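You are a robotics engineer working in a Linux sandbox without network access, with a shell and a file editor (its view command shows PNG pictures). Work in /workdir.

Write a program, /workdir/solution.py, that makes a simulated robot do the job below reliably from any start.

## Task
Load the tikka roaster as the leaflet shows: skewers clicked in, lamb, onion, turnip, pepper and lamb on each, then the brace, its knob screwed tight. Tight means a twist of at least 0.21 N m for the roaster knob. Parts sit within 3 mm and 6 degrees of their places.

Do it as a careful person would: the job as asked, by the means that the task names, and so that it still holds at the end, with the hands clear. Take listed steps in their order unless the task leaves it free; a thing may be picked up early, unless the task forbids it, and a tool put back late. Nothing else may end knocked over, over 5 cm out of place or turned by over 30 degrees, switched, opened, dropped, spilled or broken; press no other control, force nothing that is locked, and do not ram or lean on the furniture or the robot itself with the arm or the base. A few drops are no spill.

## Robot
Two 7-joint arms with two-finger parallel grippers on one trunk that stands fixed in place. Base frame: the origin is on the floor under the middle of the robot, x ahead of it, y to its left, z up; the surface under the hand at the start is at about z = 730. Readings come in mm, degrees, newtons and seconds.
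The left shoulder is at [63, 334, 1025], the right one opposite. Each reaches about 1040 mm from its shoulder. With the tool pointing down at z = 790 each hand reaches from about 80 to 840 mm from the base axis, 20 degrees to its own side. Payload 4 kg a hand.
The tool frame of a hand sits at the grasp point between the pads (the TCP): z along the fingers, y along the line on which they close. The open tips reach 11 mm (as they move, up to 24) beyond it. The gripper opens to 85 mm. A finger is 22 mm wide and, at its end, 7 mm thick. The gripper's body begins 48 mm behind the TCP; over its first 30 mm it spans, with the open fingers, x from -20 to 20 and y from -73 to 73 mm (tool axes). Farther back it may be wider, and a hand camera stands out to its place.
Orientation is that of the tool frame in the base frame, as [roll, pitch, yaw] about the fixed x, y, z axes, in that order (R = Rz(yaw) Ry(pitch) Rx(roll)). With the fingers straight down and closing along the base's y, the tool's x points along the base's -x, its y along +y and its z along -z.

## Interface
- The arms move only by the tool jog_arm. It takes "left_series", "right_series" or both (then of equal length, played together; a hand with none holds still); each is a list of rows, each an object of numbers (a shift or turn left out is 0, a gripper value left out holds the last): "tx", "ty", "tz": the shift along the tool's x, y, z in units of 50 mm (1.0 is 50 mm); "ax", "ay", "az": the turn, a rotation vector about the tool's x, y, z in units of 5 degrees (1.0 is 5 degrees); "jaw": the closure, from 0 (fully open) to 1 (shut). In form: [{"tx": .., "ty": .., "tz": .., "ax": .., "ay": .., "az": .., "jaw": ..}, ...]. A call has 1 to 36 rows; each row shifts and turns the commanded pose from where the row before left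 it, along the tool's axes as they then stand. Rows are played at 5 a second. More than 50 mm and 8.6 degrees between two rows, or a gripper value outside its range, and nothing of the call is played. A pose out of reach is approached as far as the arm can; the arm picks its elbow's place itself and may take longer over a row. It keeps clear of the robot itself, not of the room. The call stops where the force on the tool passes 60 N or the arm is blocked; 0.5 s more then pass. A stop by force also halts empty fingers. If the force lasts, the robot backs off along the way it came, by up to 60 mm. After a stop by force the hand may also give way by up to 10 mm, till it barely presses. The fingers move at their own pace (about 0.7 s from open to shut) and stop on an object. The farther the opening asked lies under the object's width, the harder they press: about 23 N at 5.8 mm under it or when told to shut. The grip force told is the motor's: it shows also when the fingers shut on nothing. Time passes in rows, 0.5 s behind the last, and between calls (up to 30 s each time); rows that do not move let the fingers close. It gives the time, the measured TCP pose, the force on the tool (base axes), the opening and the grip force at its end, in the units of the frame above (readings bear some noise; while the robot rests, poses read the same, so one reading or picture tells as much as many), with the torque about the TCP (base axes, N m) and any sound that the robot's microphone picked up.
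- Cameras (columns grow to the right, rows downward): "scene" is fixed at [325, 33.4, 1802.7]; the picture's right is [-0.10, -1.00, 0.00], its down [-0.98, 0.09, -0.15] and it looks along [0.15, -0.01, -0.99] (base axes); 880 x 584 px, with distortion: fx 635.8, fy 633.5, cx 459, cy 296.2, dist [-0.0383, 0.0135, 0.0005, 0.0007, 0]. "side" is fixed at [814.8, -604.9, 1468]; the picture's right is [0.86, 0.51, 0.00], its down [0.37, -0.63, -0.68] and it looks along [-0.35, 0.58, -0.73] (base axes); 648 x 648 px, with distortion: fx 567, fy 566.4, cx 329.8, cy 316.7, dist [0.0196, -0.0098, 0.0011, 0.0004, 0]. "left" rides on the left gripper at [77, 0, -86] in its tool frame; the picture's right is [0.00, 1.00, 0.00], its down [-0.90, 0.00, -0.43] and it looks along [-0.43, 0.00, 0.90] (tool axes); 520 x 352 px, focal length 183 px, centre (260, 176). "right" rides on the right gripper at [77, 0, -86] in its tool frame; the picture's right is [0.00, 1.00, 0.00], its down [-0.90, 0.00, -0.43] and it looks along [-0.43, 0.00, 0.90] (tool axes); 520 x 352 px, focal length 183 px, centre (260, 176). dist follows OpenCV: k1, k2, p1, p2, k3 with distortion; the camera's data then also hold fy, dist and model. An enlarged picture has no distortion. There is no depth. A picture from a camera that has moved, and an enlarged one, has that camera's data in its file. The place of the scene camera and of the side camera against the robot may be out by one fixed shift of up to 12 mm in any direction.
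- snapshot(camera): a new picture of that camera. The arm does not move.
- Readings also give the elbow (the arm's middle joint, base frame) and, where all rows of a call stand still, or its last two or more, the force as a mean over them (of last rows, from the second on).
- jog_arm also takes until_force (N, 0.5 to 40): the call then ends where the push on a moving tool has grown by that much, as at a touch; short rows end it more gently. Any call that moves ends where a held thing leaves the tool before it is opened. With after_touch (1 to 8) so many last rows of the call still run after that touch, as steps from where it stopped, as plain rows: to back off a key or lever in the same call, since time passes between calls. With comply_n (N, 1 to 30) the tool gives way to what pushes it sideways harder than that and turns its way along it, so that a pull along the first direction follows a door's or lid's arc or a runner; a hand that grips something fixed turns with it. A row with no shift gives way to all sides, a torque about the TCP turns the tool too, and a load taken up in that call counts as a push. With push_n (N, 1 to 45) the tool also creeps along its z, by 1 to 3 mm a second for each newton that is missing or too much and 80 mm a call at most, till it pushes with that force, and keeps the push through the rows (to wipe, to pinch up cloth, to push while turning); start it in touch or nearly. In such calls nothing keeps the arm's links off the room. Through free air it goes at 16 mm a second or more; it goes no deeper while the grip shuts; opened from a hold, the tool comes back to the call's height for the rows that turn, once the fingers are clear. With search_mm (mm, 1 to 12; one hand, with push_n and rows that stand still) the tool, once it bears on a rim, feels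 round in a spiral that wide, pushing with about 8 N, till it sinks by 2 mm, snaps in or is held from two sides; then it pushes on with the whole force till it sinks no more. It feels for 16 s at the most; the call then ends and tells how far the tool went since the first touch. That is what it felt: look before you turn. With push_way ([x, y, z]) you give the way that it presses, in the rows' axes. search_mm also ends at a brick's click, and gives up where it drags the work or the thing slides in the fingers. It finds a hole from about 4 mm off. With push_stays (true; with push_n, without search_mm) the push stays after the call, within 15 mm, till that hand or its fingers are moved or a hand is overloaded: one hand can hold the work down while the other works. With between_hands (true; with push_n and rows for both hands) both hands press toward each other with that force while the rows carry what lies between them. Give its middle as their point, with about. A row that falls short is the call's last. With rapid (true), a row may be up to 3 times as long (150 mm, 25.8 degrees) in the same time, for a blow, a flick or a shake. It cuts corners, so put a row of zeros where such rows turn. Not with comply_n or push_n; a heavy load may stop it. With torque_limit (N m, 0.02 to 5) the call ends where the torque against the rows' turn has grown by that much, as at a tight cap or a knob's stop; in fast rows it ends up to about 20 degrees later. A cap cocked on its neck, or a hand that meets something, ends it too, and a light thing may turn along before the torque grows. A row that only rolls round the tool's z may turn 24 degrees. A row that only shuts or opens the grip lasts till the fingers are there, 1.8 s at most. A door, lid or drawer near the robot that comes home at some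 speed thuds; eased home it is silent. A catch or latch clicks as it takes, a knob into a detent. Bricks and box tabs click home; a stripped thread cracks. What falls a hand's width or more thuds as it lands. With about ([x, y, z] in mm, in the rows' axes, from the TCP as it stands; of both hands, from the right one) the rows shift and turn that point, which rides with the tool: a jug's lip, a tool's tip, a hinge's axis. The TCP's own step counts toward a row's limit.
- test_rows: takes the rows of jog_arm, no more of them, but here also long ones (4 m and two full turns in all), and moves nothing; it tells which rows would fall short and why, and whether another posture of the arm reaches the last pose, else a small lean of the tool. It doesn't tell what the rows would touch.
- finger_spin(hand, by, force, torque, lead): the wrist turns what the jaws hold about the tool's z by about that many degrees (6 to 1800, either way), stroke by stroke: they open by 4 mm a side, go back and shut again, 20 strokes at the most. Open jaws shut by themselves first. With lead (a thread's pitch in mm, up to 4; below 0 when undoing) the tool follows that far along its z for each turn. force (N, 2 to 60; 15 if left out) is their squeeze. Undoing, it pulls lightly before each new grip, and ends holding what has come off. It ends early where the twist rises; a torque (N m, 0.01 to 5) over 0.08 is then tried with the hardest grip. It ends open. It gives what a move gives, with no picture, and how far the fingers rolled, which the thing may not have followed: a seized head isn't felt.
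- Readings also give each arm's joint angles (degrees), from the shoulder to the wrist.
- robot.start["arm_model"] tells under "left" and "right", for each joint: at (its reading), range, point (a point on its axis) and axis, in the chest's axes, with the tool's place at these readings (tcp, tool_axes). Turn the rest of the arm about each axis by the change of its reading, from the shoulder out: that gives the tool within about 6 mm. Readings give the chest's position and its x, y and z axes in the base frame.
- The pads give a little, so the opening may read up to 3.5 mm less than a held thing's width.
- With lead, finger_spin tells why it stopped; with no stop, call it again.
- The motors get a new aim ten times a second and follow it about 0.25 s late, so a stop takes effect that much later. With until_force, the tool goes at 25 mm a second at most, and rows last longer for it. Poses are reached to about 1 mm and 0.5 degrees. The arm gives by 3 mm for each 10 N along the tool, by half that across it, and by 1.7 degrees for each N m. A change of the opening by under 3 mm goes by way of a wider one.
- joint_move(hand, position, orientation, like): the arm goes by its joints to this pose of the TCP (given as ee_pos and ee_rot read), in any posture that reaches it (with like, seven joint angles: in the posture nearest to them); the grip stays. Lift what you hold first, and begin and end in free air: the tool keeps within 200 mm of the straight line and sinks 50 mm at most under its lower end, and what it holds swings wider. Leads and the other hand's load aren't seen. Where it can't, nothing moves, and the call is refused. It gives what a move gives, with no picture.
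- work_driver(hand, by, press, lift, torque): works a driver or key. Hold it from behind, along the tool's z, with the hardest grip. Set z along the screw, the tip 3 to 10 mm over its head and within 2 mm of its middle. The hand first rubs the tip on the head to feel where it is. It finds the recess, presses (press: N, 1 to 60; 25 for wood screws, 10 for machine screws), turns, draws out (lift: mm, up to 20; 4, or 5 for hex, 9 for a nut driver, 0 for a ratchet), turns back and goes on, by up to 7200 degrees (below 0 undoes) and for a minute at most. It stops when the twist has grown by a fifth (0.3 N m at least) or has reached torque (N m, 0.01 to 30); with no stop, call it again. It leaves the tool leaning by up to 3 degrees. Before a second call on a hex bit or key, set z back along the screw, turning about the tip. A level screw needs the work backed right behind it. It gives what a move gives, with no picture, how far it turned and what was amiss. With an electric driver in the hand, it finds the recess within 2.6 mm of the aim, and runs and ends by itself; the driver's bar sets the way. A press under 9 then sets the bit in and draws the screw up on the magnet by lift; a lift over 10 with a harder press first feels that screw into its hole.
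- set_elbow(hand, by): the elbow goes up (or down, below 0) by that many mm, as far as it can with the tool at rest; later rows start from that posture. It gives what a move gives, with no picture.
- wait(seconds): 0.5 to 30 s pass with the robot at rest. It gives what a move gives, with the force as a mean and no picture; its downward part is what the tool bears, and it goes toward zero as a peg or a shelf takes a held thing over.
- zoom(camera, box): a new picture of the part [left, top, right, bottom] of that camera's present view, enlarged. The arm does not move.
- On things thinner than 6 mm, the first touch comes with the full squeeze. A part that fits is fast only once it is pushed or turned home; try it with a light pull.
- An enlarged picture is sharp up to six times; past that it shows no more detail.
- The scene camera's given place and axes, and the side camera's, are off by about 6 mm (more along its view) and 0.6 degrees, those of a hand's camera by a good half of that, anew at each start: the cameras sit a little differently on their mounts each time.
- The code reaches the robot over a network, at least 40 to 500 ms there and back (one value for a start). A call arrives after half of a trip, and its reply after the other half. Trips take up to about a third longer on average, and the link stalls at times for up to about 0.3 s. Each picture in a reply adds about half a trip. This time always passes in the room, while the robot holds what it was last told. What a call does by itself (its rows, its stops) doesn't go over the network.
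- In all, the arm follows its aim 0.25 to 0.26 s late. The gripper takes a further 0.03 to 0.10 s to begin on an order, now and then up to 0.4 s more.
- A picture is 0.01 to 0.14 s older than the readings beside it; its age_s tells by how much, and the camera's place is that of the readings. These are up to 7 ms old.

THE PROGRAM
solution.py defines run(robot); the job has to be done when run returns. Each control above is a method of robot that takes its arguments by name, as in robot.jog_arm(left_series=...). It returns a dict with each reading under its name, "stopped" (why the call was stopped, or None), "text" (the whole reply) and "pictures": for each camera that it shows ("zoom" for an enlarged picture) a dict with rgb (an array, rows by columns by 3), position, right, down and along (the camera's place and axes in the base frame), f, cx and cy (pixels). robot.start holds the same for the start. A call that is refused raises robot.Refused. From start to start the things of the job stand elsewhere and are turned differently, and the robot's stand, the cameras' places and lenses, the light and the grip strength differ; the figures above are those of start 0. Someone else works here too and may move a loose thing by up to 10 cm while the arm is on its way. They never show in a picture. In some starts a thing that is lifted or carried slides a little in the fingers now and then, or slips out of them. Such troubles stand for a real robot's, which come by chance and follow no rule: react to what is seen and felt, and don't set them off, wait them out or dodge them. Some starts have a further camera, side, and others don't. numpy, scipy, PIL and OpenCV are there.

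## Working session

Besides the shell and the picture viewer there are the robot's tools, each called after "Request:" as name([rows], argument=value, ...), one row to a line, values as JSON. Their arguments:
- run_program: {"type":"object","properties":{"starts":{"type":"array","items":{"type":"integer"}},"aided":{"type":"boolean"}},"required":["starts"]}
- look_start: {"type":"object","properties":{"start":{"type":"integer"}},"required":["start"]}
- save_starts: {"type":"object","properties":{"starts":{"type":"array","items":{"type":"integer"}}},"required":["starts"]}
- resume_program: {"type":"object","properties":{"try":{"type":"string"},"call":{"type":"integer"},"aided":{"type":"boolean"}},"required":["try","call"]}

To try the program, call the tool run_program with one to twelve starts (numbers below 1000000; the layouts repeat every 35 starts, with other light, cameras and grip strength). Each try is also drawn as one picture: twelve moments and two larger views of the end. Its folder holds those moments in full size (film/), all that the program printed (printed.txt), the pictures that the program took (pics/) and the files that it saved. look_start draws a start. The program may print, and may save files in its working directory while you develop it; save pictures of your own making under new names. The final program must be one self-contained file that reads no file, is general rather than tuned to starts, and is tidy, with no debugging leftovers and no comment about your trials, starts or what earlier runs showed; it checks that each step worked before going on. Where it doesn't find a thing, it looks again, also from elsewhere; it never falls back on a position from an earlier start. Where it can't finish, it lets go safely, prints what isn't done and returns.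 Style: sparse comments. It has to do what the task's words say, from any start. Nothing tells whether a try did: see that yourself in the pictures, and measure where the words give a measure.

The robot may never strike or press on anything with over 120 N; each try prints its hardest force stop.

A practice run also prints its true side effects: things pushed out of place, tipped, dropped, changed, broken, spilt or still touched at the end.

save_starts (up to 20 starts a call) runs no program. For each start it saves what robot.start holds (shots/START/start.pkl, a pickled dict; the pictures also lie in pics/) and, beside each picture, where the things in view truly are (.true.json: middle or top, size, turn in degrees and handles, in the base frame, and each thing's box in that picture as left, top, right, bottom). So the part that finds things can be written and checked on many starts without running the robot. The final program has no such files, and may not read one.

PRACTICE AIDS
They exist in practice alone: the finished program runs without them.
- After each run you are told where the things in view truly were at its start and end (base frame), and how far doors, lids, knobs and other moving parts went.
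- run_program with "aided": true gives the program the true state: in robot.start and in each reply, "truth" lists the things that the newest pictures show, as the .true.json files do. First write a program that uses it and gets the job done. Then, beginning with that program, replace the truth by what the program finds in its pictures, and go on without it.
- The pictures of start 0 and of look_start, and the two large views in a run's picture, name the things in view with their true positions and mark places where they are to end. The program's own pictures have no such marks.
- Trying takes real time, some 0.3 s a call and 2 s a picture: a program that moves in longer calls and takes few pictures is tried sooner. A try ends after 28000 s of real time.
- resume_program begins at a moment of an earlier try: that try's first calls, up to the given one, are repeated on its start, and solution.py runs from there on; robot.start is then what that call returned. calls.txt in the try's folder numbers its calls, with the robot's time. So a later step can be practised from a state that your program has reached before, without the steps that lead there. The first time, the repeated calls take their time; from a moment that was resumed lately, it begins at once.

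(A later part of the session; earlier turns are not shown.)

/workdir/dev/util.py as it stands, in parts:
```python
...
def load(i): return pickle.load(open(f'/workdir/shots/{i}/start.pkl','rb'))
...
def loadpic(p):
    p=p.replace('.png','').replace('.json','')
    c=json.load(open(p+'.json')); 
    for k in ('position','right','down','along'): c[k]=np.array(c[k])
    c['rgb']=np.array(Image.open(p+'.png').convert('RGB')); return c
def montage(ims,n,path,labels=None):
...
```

View /workdir/v/a.jpg

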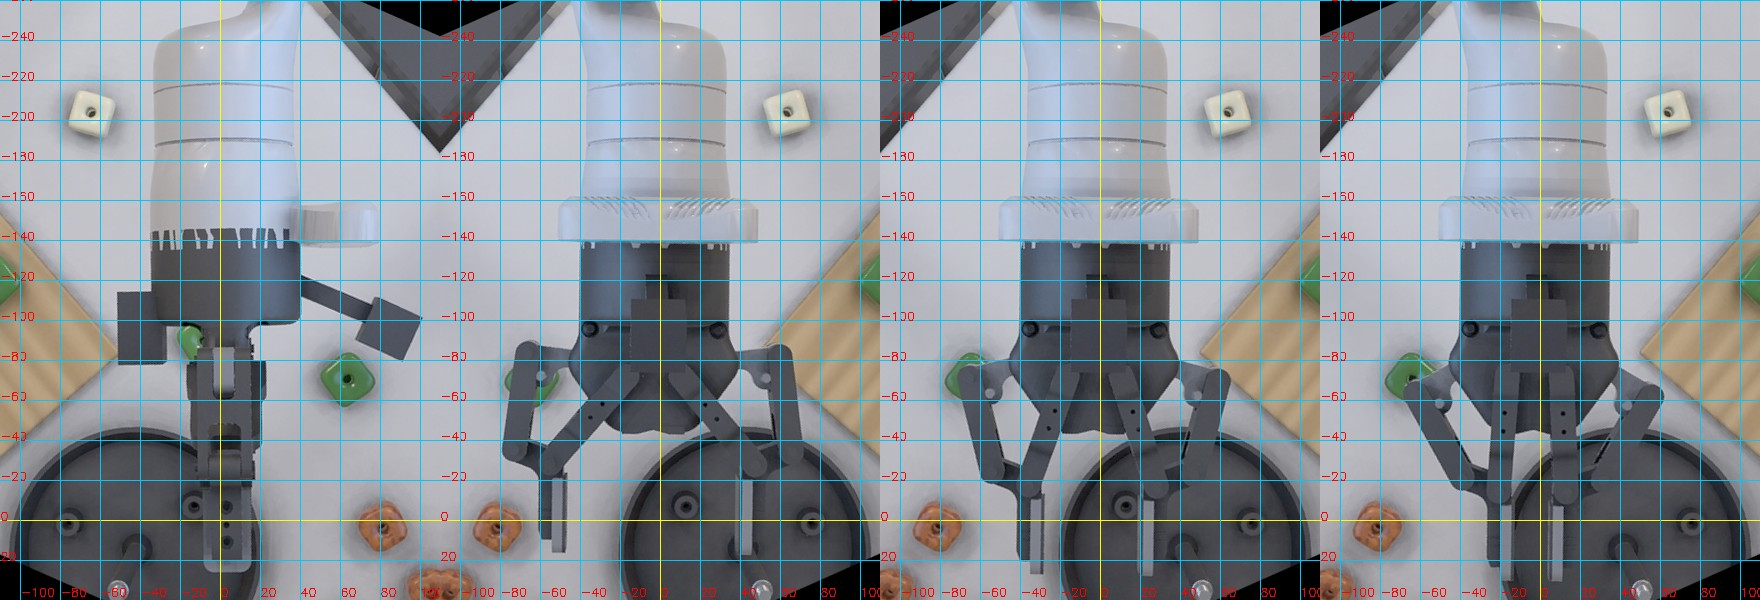

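View /workdir/v/b.jpg

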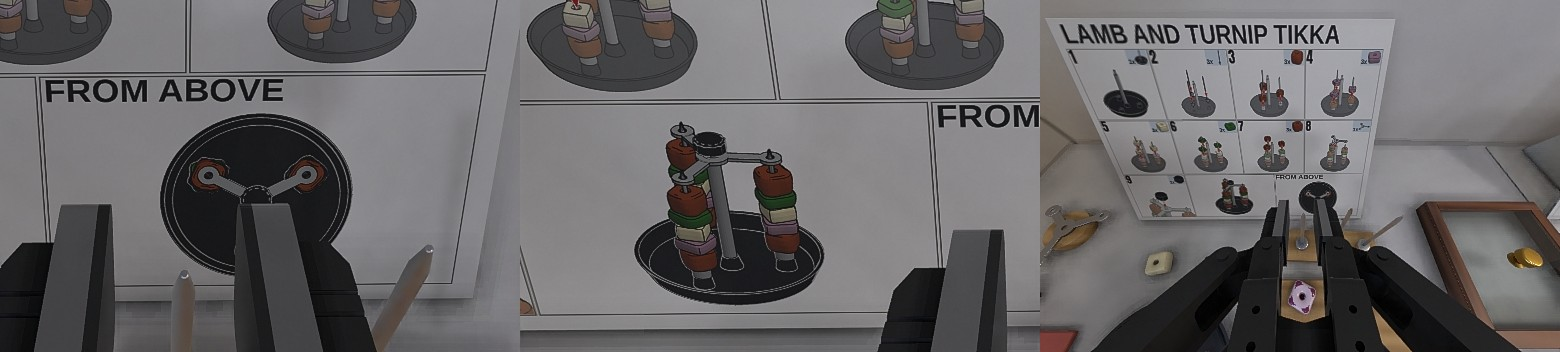

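```bash
cd /workdir; ls; ls dev runs v | head -100; cat dev/util.py; cat dev/lib0.py; cat dev/last.sh
```

```text
dev
pics
runs
shots
solution.py
start0
v
dev:
fit0.py
fit1.py
fit2.py
last.sh
lib0.py
truthtab.py
util.py

runs:
003_start3
004_start3
005_start3
006_start3
007_start3
008_start3
009_start3
010_start3
011_start3
012_start3

v:
a.jpg
b.jpg
c.jpg
m0.jpg
m12.jpg
m16.jpg
m20.jpg
m24.jpg
m28.jpg
m32.jpg
m4.jpg
m8.jpg
o1.jpg
o2.jpg
import numpy as np, cv2, pickle, json
from PIL import Image
def load(i): return pickle.load(open(f'/workdir/shots/{i}/start.pkl','rb'))
def truth(i): return json.load(open(f'/workdir/shots/{i}/pics/000_scene.true.json'))['things']
def project(c,P):
    P=np.asarray(P,float); d=P-np.asarray(c['position'])
    z=d@np.asarray(c['along']); x=d@np.asarray(c['right'])/z; y=d@np.asarray(c['down'])/z
    if c.get('dist') is not None:
        k1,k2,p1,p2,k3=c['dist']; r=x*x+y*y; g=1+k1*r+k2*r*r+k3*r**3
        x,y=x*g+2*p1*x*y+p2*(r+2*x*x), y*g+p1*(r+2*y*y)+2*p2*x*y
    return np.stack([c['f']*x+c['cx'],c.get('fy',c['f'])*y+c['cy']],-1)
def ortho(c,z,x0,x1,y0,y1,s):
    xs=np.arange(x1,x0,-s); ys=np.arange(y1,y0,-s)
    X,Y=np.meshgrid(xs,ys,indexing='ij')
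    uv=project(c,np.stack([X,Y,np.full_like(X,z)],-1)).astype(np.float32)-0.5
    return cv2.remap(c['rgb'],uv[...,0],uv[...,1],cv2.INTER_CUBIC)
def loadpic(p):
    p=p.replace('.png','').replace('.json','')
    c=json.load(open(p+'.json')); 
    for k in ('position','right','down','along'): c[k]=np.array(c[k])
    c['rgb']=np.array(Image.open(p+'.png').convert('RGB')); return c
def montage(ims,n,path,labels=None):
    h=max(i.shape[0] for i in ims); w=max(i.shape[1] for i in ims)
    M=np.zeros((h*((len(ims)+n-1)//n),w*n,3),np.uint8)
    for k,i in enumerate(ims):
        i=np.ascontiguousarray(i).copy()
        if i.ndim==2: i=np.dstack([i]*3)
        if labels is not None: cv2.putText(i,str(labels[k]),(3,14),0,0.5,(255,255,0),1)
        M[k//n*h:k//n*h+i.shape[0],k%n*w:k%n*w+i.shape[1]]=i
    Image.fromarray(M).save(path,quality=90)
import numpy as np, time, pickle
from scipy.spatial.transform import Rotation as Rot
def project(c,P):
    P=np.asarray(P,float); d=P-np.asarray(c['position'])
    z=d@np.asarray(c['along']); x=d@np.asarray(c['right'])/z; y=d@np.asarray(c['down'])/z
    if c.get('dist') is not None:
        k1,k2,p1,p2,k3=c['dist']; r=x*x+y*y; g=1+k1*r+k2*r*r+k3*r**3
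        x,y=x*g+2*p1*x*y+p2*(r+2*x*x), y*g+p1*(r+2*y*y)+2*p2*x*y
    return np.stack([c['f']*x+c['cx'],c.get('fy',c['f'])*y+c['cy']],-1)
def down(az=180,tilt=0):
    # az: direction of the camera side (tool x); tilt>0: camera side rises
    return (Rot.from_euler('z',az,degrees=True)*Rot.from_euler('x',180,degrees=True)*Rot.from_euler('y',tilt,degrees=True)).as_matrix()
class Bot:
    def __init__(s,robot):
        s.r=robot; s.st=dict(robot.start); s.log=[]; s.n=0; s.cmd={h:s.pose(h) for h in ('left','right')}
    def call(s,name,**k):
        t=time.time(); r=getattr(s.r,name)(**k); s.n+=1
        s.st.update({a:b for a,b in r.items() if a!='pictures'})
        s.log.append((name,k,{a:b for a,b in r.items() if a!='pictures'},{c:{a:b for a,b in p.items() if a!='rgb'} for c,p in r.get('pictures',{}).items()}))
        pickle.dump(s.log,open('log.pkl','wb'))
        s.dt=time.time()-t
        return r
    def pose(s,h): return np.array(s.st[h+'_ee_pos']),Rot.from_euler('xyz',s.st[h+'_ee_rot'],degrees=True).as_matrix()
    def rows(s,h,pts,step=40,ang=8,jaw=None):
        p,R=s.cmd[h]; out=[]
        for q,Q in pts:
            q=np.array(q,float); Q=R if Q is None else Q
            rv=Rot.from_matrix(R.T@Q).as_rotvec(degrees=True)
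            n=max(1,int(np.ceil(max(np.linalg.norm(q-p)/step,np.linalg.norm(rv)/ang))))
            d=(q-p)/n; dR=Rot.from_rotvec(rv/n,degrees=True).as_matrix()
            for i in range(n):
                t=R.T@d/50; a=rv/n/5
                out.append(dict(tx=t[0],ty=t[1],tz=t[2],ax=a[0],ay=a[1],az=a[2])); R=R@dR
            p=q
        out=[{k:float(v) for k,v in r.items()} for r in out]
        s.cmd[h]=(p,R)
        if jaw is not None: out[0]['jaw']=jaw
        return out
    def show(s,h,tag=''):
        print(s.n,tag,*[s.st.get(h+'_'+k) for k in ('ee_pos','force','moment','grip_width','finger_force')],str(s.st['stopped'])[:22],[l[:450] for l in s.st['text'].split('\n') if not l.startswith(('stopped in','left_','right_','t:','chest','left joints allow','right joints allow'))],flush=True)
    def go(s,h,p,R=None,step=40,jaw=None,tail=2,quiet=False,**k):
        rows=s.rows(h,[(p,R)],step,jaw=jaw)+[{}]*tail
        for i in range(0,len(rows),36): r=s.call('jog_arm',**{h+'_series':rows[i:i+36]},**k)
        if r['stopped'] or k: s.cmd[h]=s.pose(h)
        if not quiet or r['stopped'] or 'reach' in r['text'] or 'heard' in r['text']: s.show(h,'go')
        return r
    def fine(s,h,p,R,n=2):
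        s.go(h,p,R,step=25)
        for i in range(n):
            q,Q=s.pose(h); c,C=s.cmd[h]; s.go(h,c+p-q,R@Q.T@C)
    def to(s,h,p,R,**k):
        q,Q=s.pose(h); c,C=s.cmd[h]; return s.go(h,c+p-q,R@Q.T@C,**k)
    def jog(s,h,rows,**k):
        r=s.call('jog_arm',**{h+'_series':rows},**k); s.show(h,'jog'); s.cmd[h]=s.pose(h); return r
    def jaw(s,h,j):
        r=s.call('jog_arm',**{h+'_series':[{'jaw':j}]}); s.show(h,'jaw'); return r
    def cam(s,h):
        p,R=s.pose(h); return dict(position=p+R@[76.5,0,-86.4],right=R@[0,1,0],down=R@[-.9025,0,-.4307],along=R@[-.4307,0,.9025],f=183.2,cx=260,cy=176)
    def zoom(s,h,P,half):
        c=s.cam(h) if h in('left','right') else s.call('snapshot',camera=h)['pictures'][h]
        W,H={'scene':(880,584),'side':(648,648)}.get(h,(520,352))
        u,v=project(c,P); a=half*W/H
        u=np.clip(u,a,W-a); v=np.clip(v,half,H-half)
        r=s.call('zoom',camera=h,box=[int(u-a),int(v-half),int(u+a),int(v+half)]); return r['pictures']['zoom']

def rv(v): return Rot.from_rotvec(v,degrees=True).as_matrix()
def align(a,b):
    a=np.array(a)/np.linalg.norm(a); b=np.array(b)/np.linalg.norm(b); c=np.cross(a,b); return rv(c/(np.linalg.norm(c)+1e-12)*np.degrees(np.arccos(np.clip(a@b,-1,1))))
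Z=np.array([0,0,1.])
#!/bin/bash
cd /workdir; d=$(ls -d runs/* | tail -1); echo $d; grep . $d/printed.txt | cut -c1-700; cd dev; python3 - <<F
from util import *
import glob
f=sorted(glob.glob('../$d/pics/*zoom*.png')); print([x[-12:-9] for x in f])
ims=[np.array(Image.open(x).convert('RGB')) for x in f][-${1:-9}:]
ims=[cv2.resize(i,None,fx=352/i.shape[0],fy=352/i.shape[0],interpolation=cv2.INTER_AREA) for i in ims]
if ims: montage([(255*(i/255)**.75).astype(np.uint8) for i in ims],3,'../v/a.jpg')
F
```

View /workdir/start0/pics/000_scene.png

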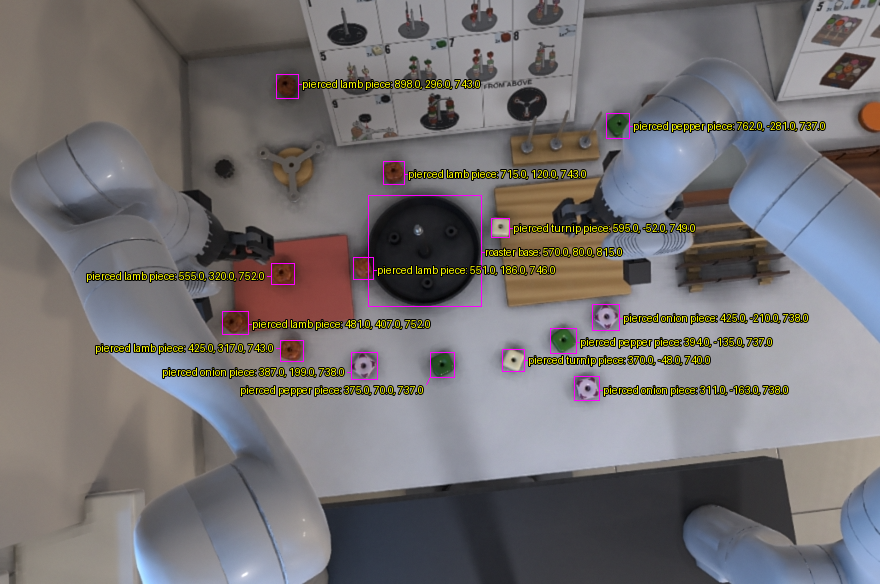

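```bash
cd /workdir/dev; ls ../runs/012_start3/pics | head -80; cat fit1.py; cat fit2.py; cat truthtab.py; cat ../runs/012_start3/calls.txt | tail -20
```

```text
000_left.json
000_left.png
000_right.json
000_right.png
000_scene.json
000_scene.png
000_side.json
000_side.png
006_scene.json
006_scene.png
007_zoom.json
007_zoom.png
012_scene.json
012_scene.png
013_zoom.json
013_zoom.png
016_scene.json
016_scene.png
017_zoom.json
017_zoom.png
020_scene.json
020_scene.png
021_zoom.json
021_zoom.png
024_scene.json
024_scene.png
028_right.json
028_right.png
029_zoom.json
029_zoom.png
030_zoom.json
030_zoom.png
from fit0 import *
C0=np.array([[0,1,0],[-.9026,0,-.4305],[-.4305,0,.9026]]).T; C0=Rot.from_matrix(C0).as_matrix()
MODE=sys.argv[1]
def cam(c,dl):
    if MODE=='cam': p,C=c['position'],c['C']
    else: p,C=c['p']+c['R']@[76.8,0,-86.5],c['R']@C0
    return p+C@dl[:3], C@Rot.from_rotvec(dl[3:],degrees=True).as_matrix()
def proj(c,pc,P):
    q=(P-pc[0])@pc[1]; return q[:,:2]/q[:,2:]*c['f']+[c['cx'],c['cy']]
def circ(cx,cy,z,r,a): return np.stack([cx+r*np.cos(a),cy+r*np.sin(a),np.full_like(a,z)],1)
names='x y yaw zr Ri zs Rs rh rs zsh rsh rtop Ro ztop'.split()
x0=np.array([557,74,-3+180,754,92,751,56,4.4,8.7,884,7,3,96,902])
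def model(x):
    g=dict(zip(names,x)); M=[]
    a=np.linspace(0,2*np.pi,120,endpoint=False); b=a[::4]
    M.append((g['x'],g['y'],g['zr'],g['Ro'],a,1))
    M.append((g['x'],g['y'],g['zr'],g['Ri'],a,1))
    for k in range(3):
        t=np.radians(g['yaw']+120*k); X,Y=g['x']+g['Rs']*np.cos(t),g['y']+g['Rs']*np.sin(t)
        M.append((X,Y,g['zs'],g['rh'],b,1)); M.append((X,Y,g['zs'],g['rs'],b,-1))
    M.append((g['x'],g['y'],g['zsh'],g['rsh'],b,0)); M.append((g['x'],g['y'],g['ztop'],g['rtop'],b,0))
    P=np.vstack([circ(*m[:5]) for m in M]); Q=np.vstack([circ(m[0],m[1],m[2],m[3],m[4]+0.01) for m in M]); O=np.vstack([circ(m[0],m[1],m[2],m[3]+.1,m[4]) for m in M])
    return P,Q,O,np.concatenate([[m[5]]*len(m[4]) for m in M]),np.concatenate([[i]*len(m[4]) for i,m in enumerate(M)])
W=[V[i] for i in list(range(12))+list(range(15,25))]
for c in W: c['g']=gaussian_filter(np.log(c['rgb'].mean(2)+12),0.8)
N=len(x0); x=np.r_[x0,np.zeros(12),np.zeros(6*11)]
def dl(x,c,i):
    d=x[N:N+6] if c['h']=='left' else x[N+6:N+12]
    return d+x[N+12+6*(i//2):N+18+6*(i//2)]
for it,rng in enumerate([6,5,3,1.5,1,.7,.5,0.5]):
    P,Q,O,pol,grp=model(x[:N]); obs=[]
    for i,c in enumerate(W):
        pc=cam(c,dl(x,c,i)); u=proj(c,pc,P); t=proj(c,pc,Q)-u; n=np.c_[t[:,1],-t[:,0]]; n/=np.linalg.norm(n,axis=1)[:,None]
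        n*=np.sign(((proj(c,pc,O)-u)*n).sum(1))[:,None]
        sc=c['f']/((P-pc[0])@pc[1][:,2])
        s=np.linspace(-1,1,41)[None]*(rng*sc)[:,None]
        def smp(o): return map_coordinates(c['g'],[u[:,1:]+(s+o)*n[:,1:]-.5,u[:,:1]+(s+o)*n[:,:1]-.5],order=1,cval=np.nan)
        G=smp(.7)-smp(-.7); G=np.where(pol[:,None]==0,abs(G),G*pol[:,None])
        ok=~np.isnan(G).any(1); G=np.nan_to_num(G); j=G.argmax(1); ok&=(j>0)&(j<40)&(G.max(1)>0.025); 
        if it<2: ok&=grp==0
        if it<5: ok&=grp!=9
        r=np.arange(len(j)); j=np.clip(j,1,39); a,b,e=G[r,j-1],G[r,j],G[r,j+1]
        off=s[r,j]+(s[:,1]-s[:,0])*0.5*(a-e)/(a-2*b+e-1e-9)
        obs.append((ok,(u+off[:,None]*n)[ok],n[ok]/sc[ok,None]))
    def res(x,split=False):
        P=model(x[:N])[0]; R=[((proj(c,cam(c,dl(x,c,i)),P[o[0]])-o[1])*o[2]).sum(1) for i,(c,o) in enumerate(zip(W,obs))]
        if split: return R
        R=np.concatenate(R); k=rng/5; R=np.sign(R)*k*np.sqrt(np.log1p((R/k)**2))
        return np.r_[R,(x[:N]-x0)*(.02 if it>1 else 1),(x[12]-96)*100,x[N:N+12]*np.tile([.02]*3+[.2]*3,2),x[N+12:]*np.tile([1.]*3+[5]*3,11)*(1 if it>4 else 10)]
    x=least_squares(res,x,max_nfev=8).x
np.set_printoptions(suppress=True,precision=2,linewidth=150)
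print(dict(zip(names,x[:N].round(2).tolist()))); print(x[N:N+12].reshape(2,6)); print(x[N+12:].reshape(-1,6))
R=res(x,True); G=np.concatenate([grp[o[0]] for o in obs]); R=np.concatenate(R); print([round(float(np.median(abs(R[G==k]))),3) for k in range(10)])
ims=[]
for i,c in enumerate(W):
    im=cv2.resize(c['rgb'],None,fx=1.5,fy=1.5); im=(255*(im/255)**.6).astype(np.uint8)
    for u in proj(c,cam(c,dl(x,c,i)),P): cv2.circle(im,tuple(np.int32((u*1.5-.5)*16)),10,(255,0,0),-1,cv2.LINE_AA,4)
    ims.append(im)

from fit0 import *
np.set_printoptions(suppress=True,precision=2,linewidth=150)
C0=Rot.from_matrix(np.array([[0,1,0],[-.9026,0,-.4305],[-.4305,0,.9026]]).T).as_matrix()
DL={'left':np.array([-0.48,2.75,0,-0.04,-0.05,0.18]),'right':np.array([-1.5,-1.96,1.91,0.32,0.22,0.18])}
def setup(c):
    p,C=c['p']+c['R']@[76.8,0,-86.5],c['R']@C0; dl=DL[c['h']]
    c['o'],c['A']=p+C@dl[:3],C@Rot.from_rotvec(dl[3:],degrees=True).as_matrix()
    c['g']=cv2.GaussianBlur(np.log(c['rgb'].astype(np.float32)+12),(0,0),.8)
for c in V: setup(c)
def proj(c,P):
    q=(np.asarray(P,float)-c['o'])@c['A']; return q[...,:2]/q[...,2:]*c['f']+[c['cx'],c['cy']]
def ray(c,u): d=c['A']@[(u[0]-c['cx'])/c['f'],(u[1]-c['cy'])/c['f'],1]; return d/np.linalg.norm(d)
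def tri(obs):
    M=[np.eye(3)-np.outer(ray(c,u),ray(c,u)) for c,u in obs]; return np.linalg.solve(sum(M),sum(m@c['o'] for m,(c,u) in zip(M,obs)))
def ring(c0,r,n=32):
    a=np.linspace(0,2*np.pi,n,endpoint=False); o=np.c_[np.cos(a),np.sin(a),0*a]; return np.asarray(c0)+r*o,np.c_[-o[:,1],o[:,0],0*a]
def fit(W,model,x,rngs):
    x=np.array(x,float)
    for rng in rngs:
        obs=[]
        for c in W:
            P,T=model(x,c); u=proj(c,P); t=proj(c,P+.01*T)-u; n=np.c_[t[:,1],-t[:,0]]; n/=np.linalg.norm(n,axis=1)[:,None]
            sc=c['f']/((P-c['o'])@c['A'][:,2]); s=np.linspace(-1,1,31)[None]*(rng*sc)[:,None]
            smp=lambda o: cv2.remap(c['g'],np.float32(u[:,:1]+(s+o)*n[:,:1]-.5),np.float32(u[:,1:]+(s+o)*n[:,1:]-.5),1,borderValue=(np.nan,)*3)
            G=np.linalg.norm(smp(.7)-smp(-.7),axis=2); ok=~np.isnan(G).any(1); G=np.nan_to_num(G); j=G.argmax(1); ok&=(j>0)&(j<30)&(G.max(1)>.04)
            obs.append((ok,(u+s[np.arange(len(j)),j][:,None]*n)[ok],n[ok]/sc[ok,None]))
        res=lambda x: np.concatenate([((proj(c,model(x,c)[0][o[0]])-o[1])*o[2]).sum(1) for c,o in zip(W,obs)])
        r=least_squares(res,x,loss='cauchy',f_scale=rng/5); x=r.x
    print(x,np.median(abs(r.fun)).round(3),len(r.fun)); return x
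cat=lambda L:(np.vstack([a for a,b in L]),np.vstack([b for a,b in L]))
if __name__=='__main__':
  W=V[12:15]
  tips=[[(597-520,191),(1135-1040,90),(119,21)],[(765-520,171),(1282-1040,78),(232,54)],[(932-520,201),(1428-1040,96),(340,111)]]
  cols=[[(686-520,206),(1223-1040,224),(197,201)],[(770-520,208),(1292-1040,226),(250,228)],[(855-520,210),(1361-1040,228),(308,258)]]
  for t,k in zip(tips,cols):
    t=tri(list(zip(W,t))); k=tri(list(zip(W,k))); print('tip',t,'collar',k)
    k=fit(W,lambda x,c:ring(x[:3],x[3]),np.r_[k,10],[2,1,.5])[:3]
    def rod(x,c):
        z=np.linspace(790,870,30); A=np.c_[x[0]+x[2]*(z-760)/100,x[1]+x[3]*(z-760)/100,z]; n=np.cross(A-c['o'],[0,0,1]); n/=np.linalg.norm(n,axis=1)[:,None]
        return np.vstack([A+n*x[4],A-n*x[4]]),np.tile([0,0,1.],(60,1))
    fit(W[1:],rod,[k[0],k[1],(t[0]-k[0])*.8,(t[1]-k[1])*.8,2.5],[2,1,.5])
  print('stand',[tri([(W[0],a),(W[1],b)]) for a,b in (((129,165),(158,202)),((373,172),(349,208)),((129,246),(151,263)),((371,252),(354,266)))])
  print('leaflet',tri([(W[0],(351,125)),(W[1],(327,181)),(W[2],(348,219))]),tri([(W[1],(116,64)),(W[2],(208,42))]))
  print('knob',tri([(V[9],(431,85)),(V[11],(442,97))]))
  W=V[25:27]
  h=tri([(W[0],(239,181)),(W[1],(238,179))]); print(h)
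  for a,b in (((152,120),(149,123)),((334,139),(341,137)),((229,286),(221,302))):
    e=tri([(W[0],a),(W[1],b)]); x=fit(W,lambda x,c:cat([ring(x[:3],x[3]),ring(x[:3],x[4])]),np.r_[e,4,12],[1.5,1,.5]); print(np.linalg.norm(x[:3]-h))
  fit(W,lambda x,c:cat([ring(x[:3],x[3]),ring(x[:3],x[4])]),np.r_[h,4.5,17],[1.5,1,.5])
  fit(W,lambda x,c:ring(x[:3],x[3],64),np.r_[h-[0,0,5],36],[3,1.5,1,.5])
  fit([V[i] for i in (7,9,11)],lambda x,c:ring(x[:3],x[3],64),np.r_[tri([(V[9],(431,85)),(V[11],(442,97))]),15],[3,1.5,1])
import json,glob,collections
import numpy as np
names=collections.Counter()
for i in range(35):
    T=json.load(open(f'shots/{i}/pics/000_scene.true.json'))['things']
    for t in T: names[t['name']]+=1
    b=[t for t in T if t['name']=='roaster base'][0]
    P=[t for t in T if 'piece' in t['name']]
    c=np.array([t['centre'] for t in P])
    D=np.linalg.norm(c[:,None,:2]-c[None,:,:2],axis=2)+np.eye(len(c))*1e3
    print(i,len(T),b['centre'],b['yaw'],'x',c[:,0].min(),c[:,0].max(),'y',c[:,1].min(),c[:,1].max(),'mind %.0f'%D.min(), 'base %.0f'%np.linalg.norm(c[:,:2]-b['centre'][:2],axis=1).min(),[(t['name'].split()[1],t['tilt'],t['centre'][2]) for t in P if t['tilt']>0])
print(names)
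7 20.5 s joint_move
8 21.3 s jog_arm
9 22.4 s wait
10 22.6 s snapshot
11 22.7 s zoom
12 24.0 s jog_arm
13 25.1 s wait
14 25.2 s snapshot
15 25.4 s zoom
16 26.7 s jog_arm
17 27.8 s wait
18 27.9 s snapshot
19 28.1 s zoom
20 34.9 s joint_move
21 35.0 s snapshot
22 41.5 s joint_move
23 42.6 s wait
24 42.7 s snapshot
25 42.9 s zoom
26 43.0 s zoom
```

View /workdir/runs/012_start3/pics/029_zoom.png

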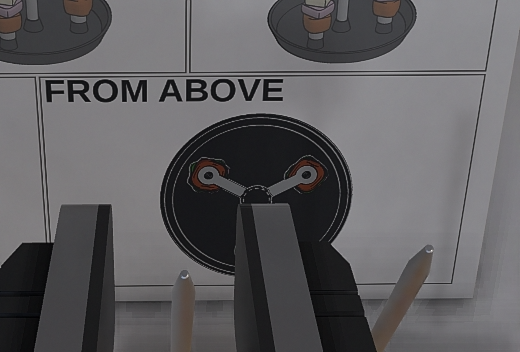

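```bash
cd /workdir/dev; python3 -c "
from util import *
a=loadpic('../runs/012_start3/pics/028_right')['rgb']; b=loadpic('../runs/012_start3/pics/030_zoom')['rgb']; c=loadpic('../runs/012_start3/pics/024_scene')['rgb']
g=lambda i:(255*(i/255)**.7).astype(np.uint8)
montage([g(cv2.resize(a,(880,596),interpolation=cv2.INTER_CUBIC)),g(cv2.resize(b,(880,596),interpolation=cv2.INTER_CUBIC)),g(c)],2,'../v/a.jpg')
"
```

```text
(no output)
```

View /workdir/v/a.jpg

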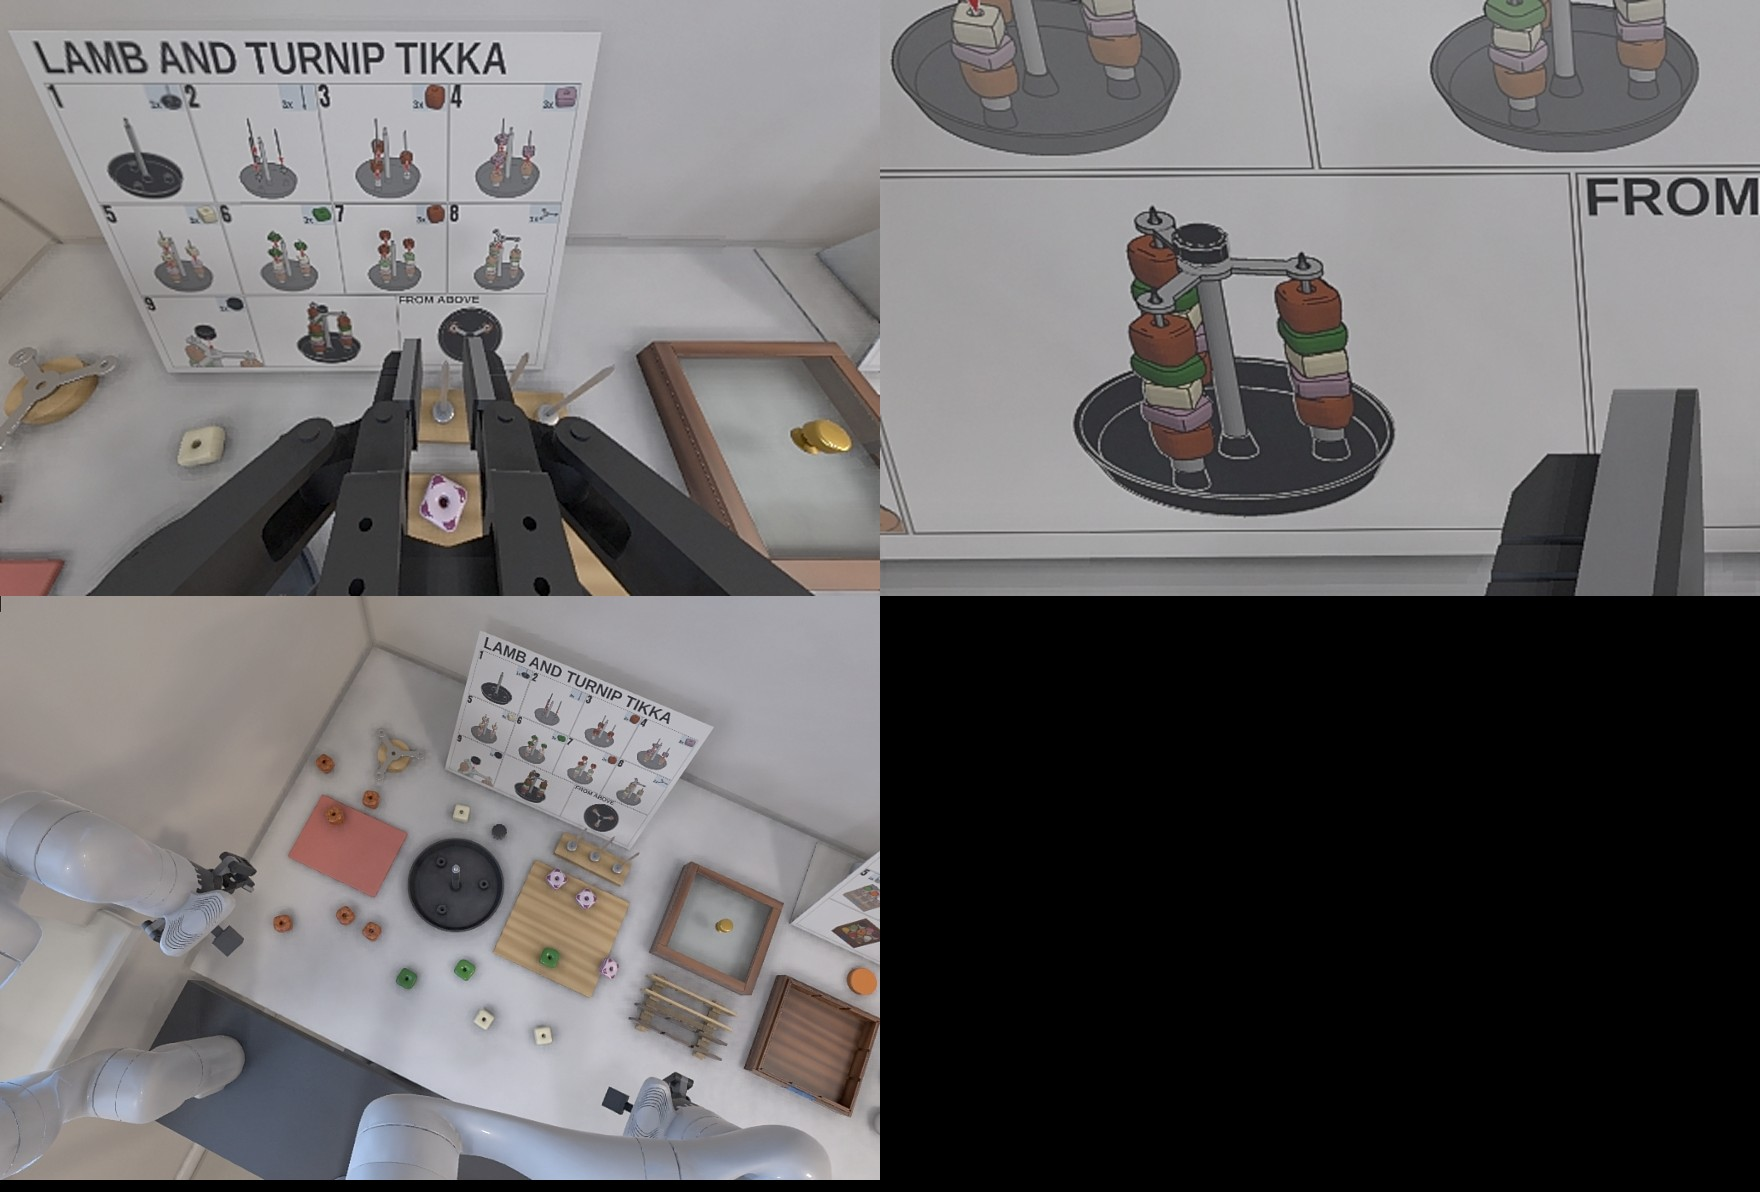

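```bash
cd /workdir/dev; cat > k0.py <<'E'
from util import *
from scipy.spatial.transform import Rotation as Rot
np.set_printoptions(suppress=True,precision=3,linewidth=150)
s=load(3); print(s.keys()); m=s['arm_model']; print(m.keys()); print(m['left'])
E
python3 k0.py; cd ..; python3 dev/truthtab.py
```

```text
dict_keys(['stopped', 'text', 't', 'left_ee_pos', 'left_ee_rot', 'left_force', 'left_moment', 'left_grip_width', 'left_finger_force', 'left_joint angles', 'left_elbow', 'right_ee_pos', 'right_ee_rot', 'right_force', 'right_moment', 'right_grip_width', 'right_finger_force', 'right_joint angles', 'right_elbow', 'chest position', 'chest axes', 'pictures', 'arm_model'])
dict_keys(['left', 'right'])
{'at': [-1.48, 14.96, -31.99, 88.4, 8.01, 78.94, 148.82], 'range': [[-175.0, 175.0], [-126.0, 126.0], [-175.0, 175.0], [2.0, 145.0], [-175.0, 175.0], [-117.0, 117.0], [-175.0, 175.0]], 'point': [[60.0, 330.0, -128.4], [59.9, 335.4, 0.0], [114.0, 343.1, 203.3], [165.1, 339.1, 407.4], [337.0, 227.7, 368.3], [425.9, 173.7, 347.9], [425.8, 173.5, 180.5]], 'axis': [[0.0, 0.0, -1.0], [-0.0257, 0.9997, 0.0], [0.258, 0.0066, 0.9661], [0.4898, 0.861, -0.1367], [0.8396, -0.5081, -0.1918], [0.5177, 0.8555, 0.0], [0.0, 0.0, -1.0]], 'slides': [False, False, False, False, False, False, False], 'tcp': [425.8, 173.5, 38.4], 'tool_axes': [[-1.0, 0.0, 0.0], [0.0, 1.0, 0.0], [0.0, 0.0, -1.0]]}
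0 16 [570.0, 80.0, 815.0] -90.0 x 311.0 898.0 y -295.0 407.0 mind 81 base 108 [('lamb', 90, 746.0)]
1 16 [561.0, 71.0, 815.0] -93.0 x 365.0 852.0 y -292.0 430.0 mind 64 base 170 [('lamb', 88, 747.0)]
2 16 [570.0, 130.0, 815.0] -90.0 x 341.0 721.0 y -246.0 482.0 mind 82 base 149 [('turnip', 30, 747.0)]
3 16 [557.0, 74.0, 815.0] -93.0 x 340.0 700.0 y -267.0 434.0 mind 61 base 153 [('onion', 28, 744.0)]
4 16 [566.0, 84.0, 815.0] -86.0 x 327.0 851.0 y -307.0 432.0 mind 68 base 144 [('turnip', 23, 745.0)]
5 16 [570.0, 80.0, 815.0] -90.0 x 349.0 759.0 y -282.0 420.0 mind 65 base 128 [('lamb', 24, 747.0), ('turnip', 90, 745.0)]
6 16 [563.0, 77.0, 815.0] -88.0 x 334.0 807.0 y -265.0 426.0 mind 63 base 169 [('turnip', 90, 745.0)]
7 16 [570.0, 80.0, 815.0] -90.0 x 309.0 769.0 y -295.0 439.0 mind 67 base 138 []
8 16 [570.0, 88.0, 815.0] -89.0 x 333.0 845.0 y -273.0 433.0 mind 77 base 144 []
9 16 [565.0, 86.0, 815.0] 3.0 x 328.0 867.0 y -302.0 432.0 mind 70 base 150 [('turnip', 90, 745.0), ('lamb', 92, 747.0)]
10 16 [579.0, 131.0, 815.0] -89.0 x 302.0 895.0 y -219.0 485.0 mind 65 base 134 []
11 16 [617.0, 89.0, 815.0] 177.0 x 356.0 650.0 y -296.0 456.0 mind 53 base 198 []
12 16 [585.0, 92.0, 815.0] -94.0 x 348.0 782.0 y -305.0 452.0 mind 77 base 145 [('lamb', 92, 747.0)]
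13 16 [570.0, 80.0, 815.0] -90.0 x 335.0 817.0 y -301.0 438.0 mind 59 base 138 []
14 16 [587.0, 87.0, 815.0] -90.0 x 363.0 706.0 y -271.0 425.0 mind 63 base 161 [('lamb', 21, 747.0), ('turnip', 27, 745.0)]
15 16 [570.0, 80.0, 815.0] -90.0 x 278.0 776.0 y -287.0 450.0 mind 66 base 153 [('turnip', 90, 745.0)]
16 16 [587.0, 73.0, 815.0] -95.0 x 297.0 731.0 y -297.0 450.0 mind 80 base 144 []
17 16 [573.0, 73.0, 815.0] -90.0 x 315.0 826.0 y -301.0 460.0 mind 89 base 167 []
18 16 [584.0, 81.0, 815.0] 90.0 x 338.0 741.0 y -247.0 403.0 mind 71 base 157 []
19 16 [553.0, 72.0, 815.0] -180.0 x 314.0 848.0 y -303.0 441.0 mind 70 base 166 [('turnip', 27, 746.0)]
20 16 [590.0, 83.0, 815.0] -91.0 x 314.0 830.0 y -280.0 455.0 mind 68 base 171 [('onion', 36, 745.0)]
21 16 [561.0, 73.0, 815.0] -91.0 x 339.0 814.0 y -303.0 436.0 mind 63 base 157 []
22 16 [570.0, 80.0, 815.0] -90.0 x 276.0 812.0 y -302.0 429.0 mind 64 base 127 [('onion', 28, 745.0), ('lamb', 59, 748.0), ('lamb', 88, 747.0)]
23 16 [570.0, 75.0, 815.0] -93.0 x 284.0 872.0 y -299.0 383.0 mind 62 base 160 [('lamb', 24, 747.0)]
24 16 [571.0, 72.0, 815.0] -85.0 x 301.0 740.0 y -298.0 442.0 mind 68 base 155 []
25 16 [569.0, 79.0, 815.0] -87.0 x 297.0 881.0 y -308.0 421.0 mind 72 base 155 [('turnip', 180, 740.0)]
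26 16 [545.0, 83.0, 815.0] 84.0 x 309.0 880.0 y -297.0 444.0 mind 65 base 162 []
27 16 [570.0, 80.0, 815.0] -90.0 x 358.0 862.0 y -301.0 438.0 mind 64 base 163 [('lamb', 92, 747.0)]
28 16 [569.0, 87.0, 815.0] -87.0 x 326.0 730.0 y -278.0 439.0 mind 68 base 150 [('onion', 25, 744.0)]
29 16 [566.0, 75.0, 815.0] -89.0 x 346.0 848.0 y -293.0 429.0 mind 53 base 142 [('turnip', 180, 740.0)]
30 16 [570.0, 80.0, 815.0] -90.0 x 286.0 717.0 y -290.0 457.0 mind 68 base 159 [('turnip', 26, 746.0)]
31 16 [571.0, 198.0, 815.0] -90.0 x 302.0 799.0 y -199.0 522.0 mind 66 base 169 []
32 16 [414.0, 81.0, 815.0] 175.0 x 325.0 729.0 y -304.0 416.0 mind 62 base 141 []
33 16 [570.0, 80.0, 815.0] -90.0 x 300.0 846.0 y -292.0 459.0 mind 67 base 136 []
34 16 [570.0, 130.0, 815.0] -90.0 x 377.0 818.0 y -251.0 504.0 mind 97 base 137 [('lamb', 88, 746.0)]
Counter({'pierced lamb piece': 210, 'pierced onion piece': 105, 'pierced turnip piece': 105, 'pierced pepper piece': 105, 'roaster base': 35})
```

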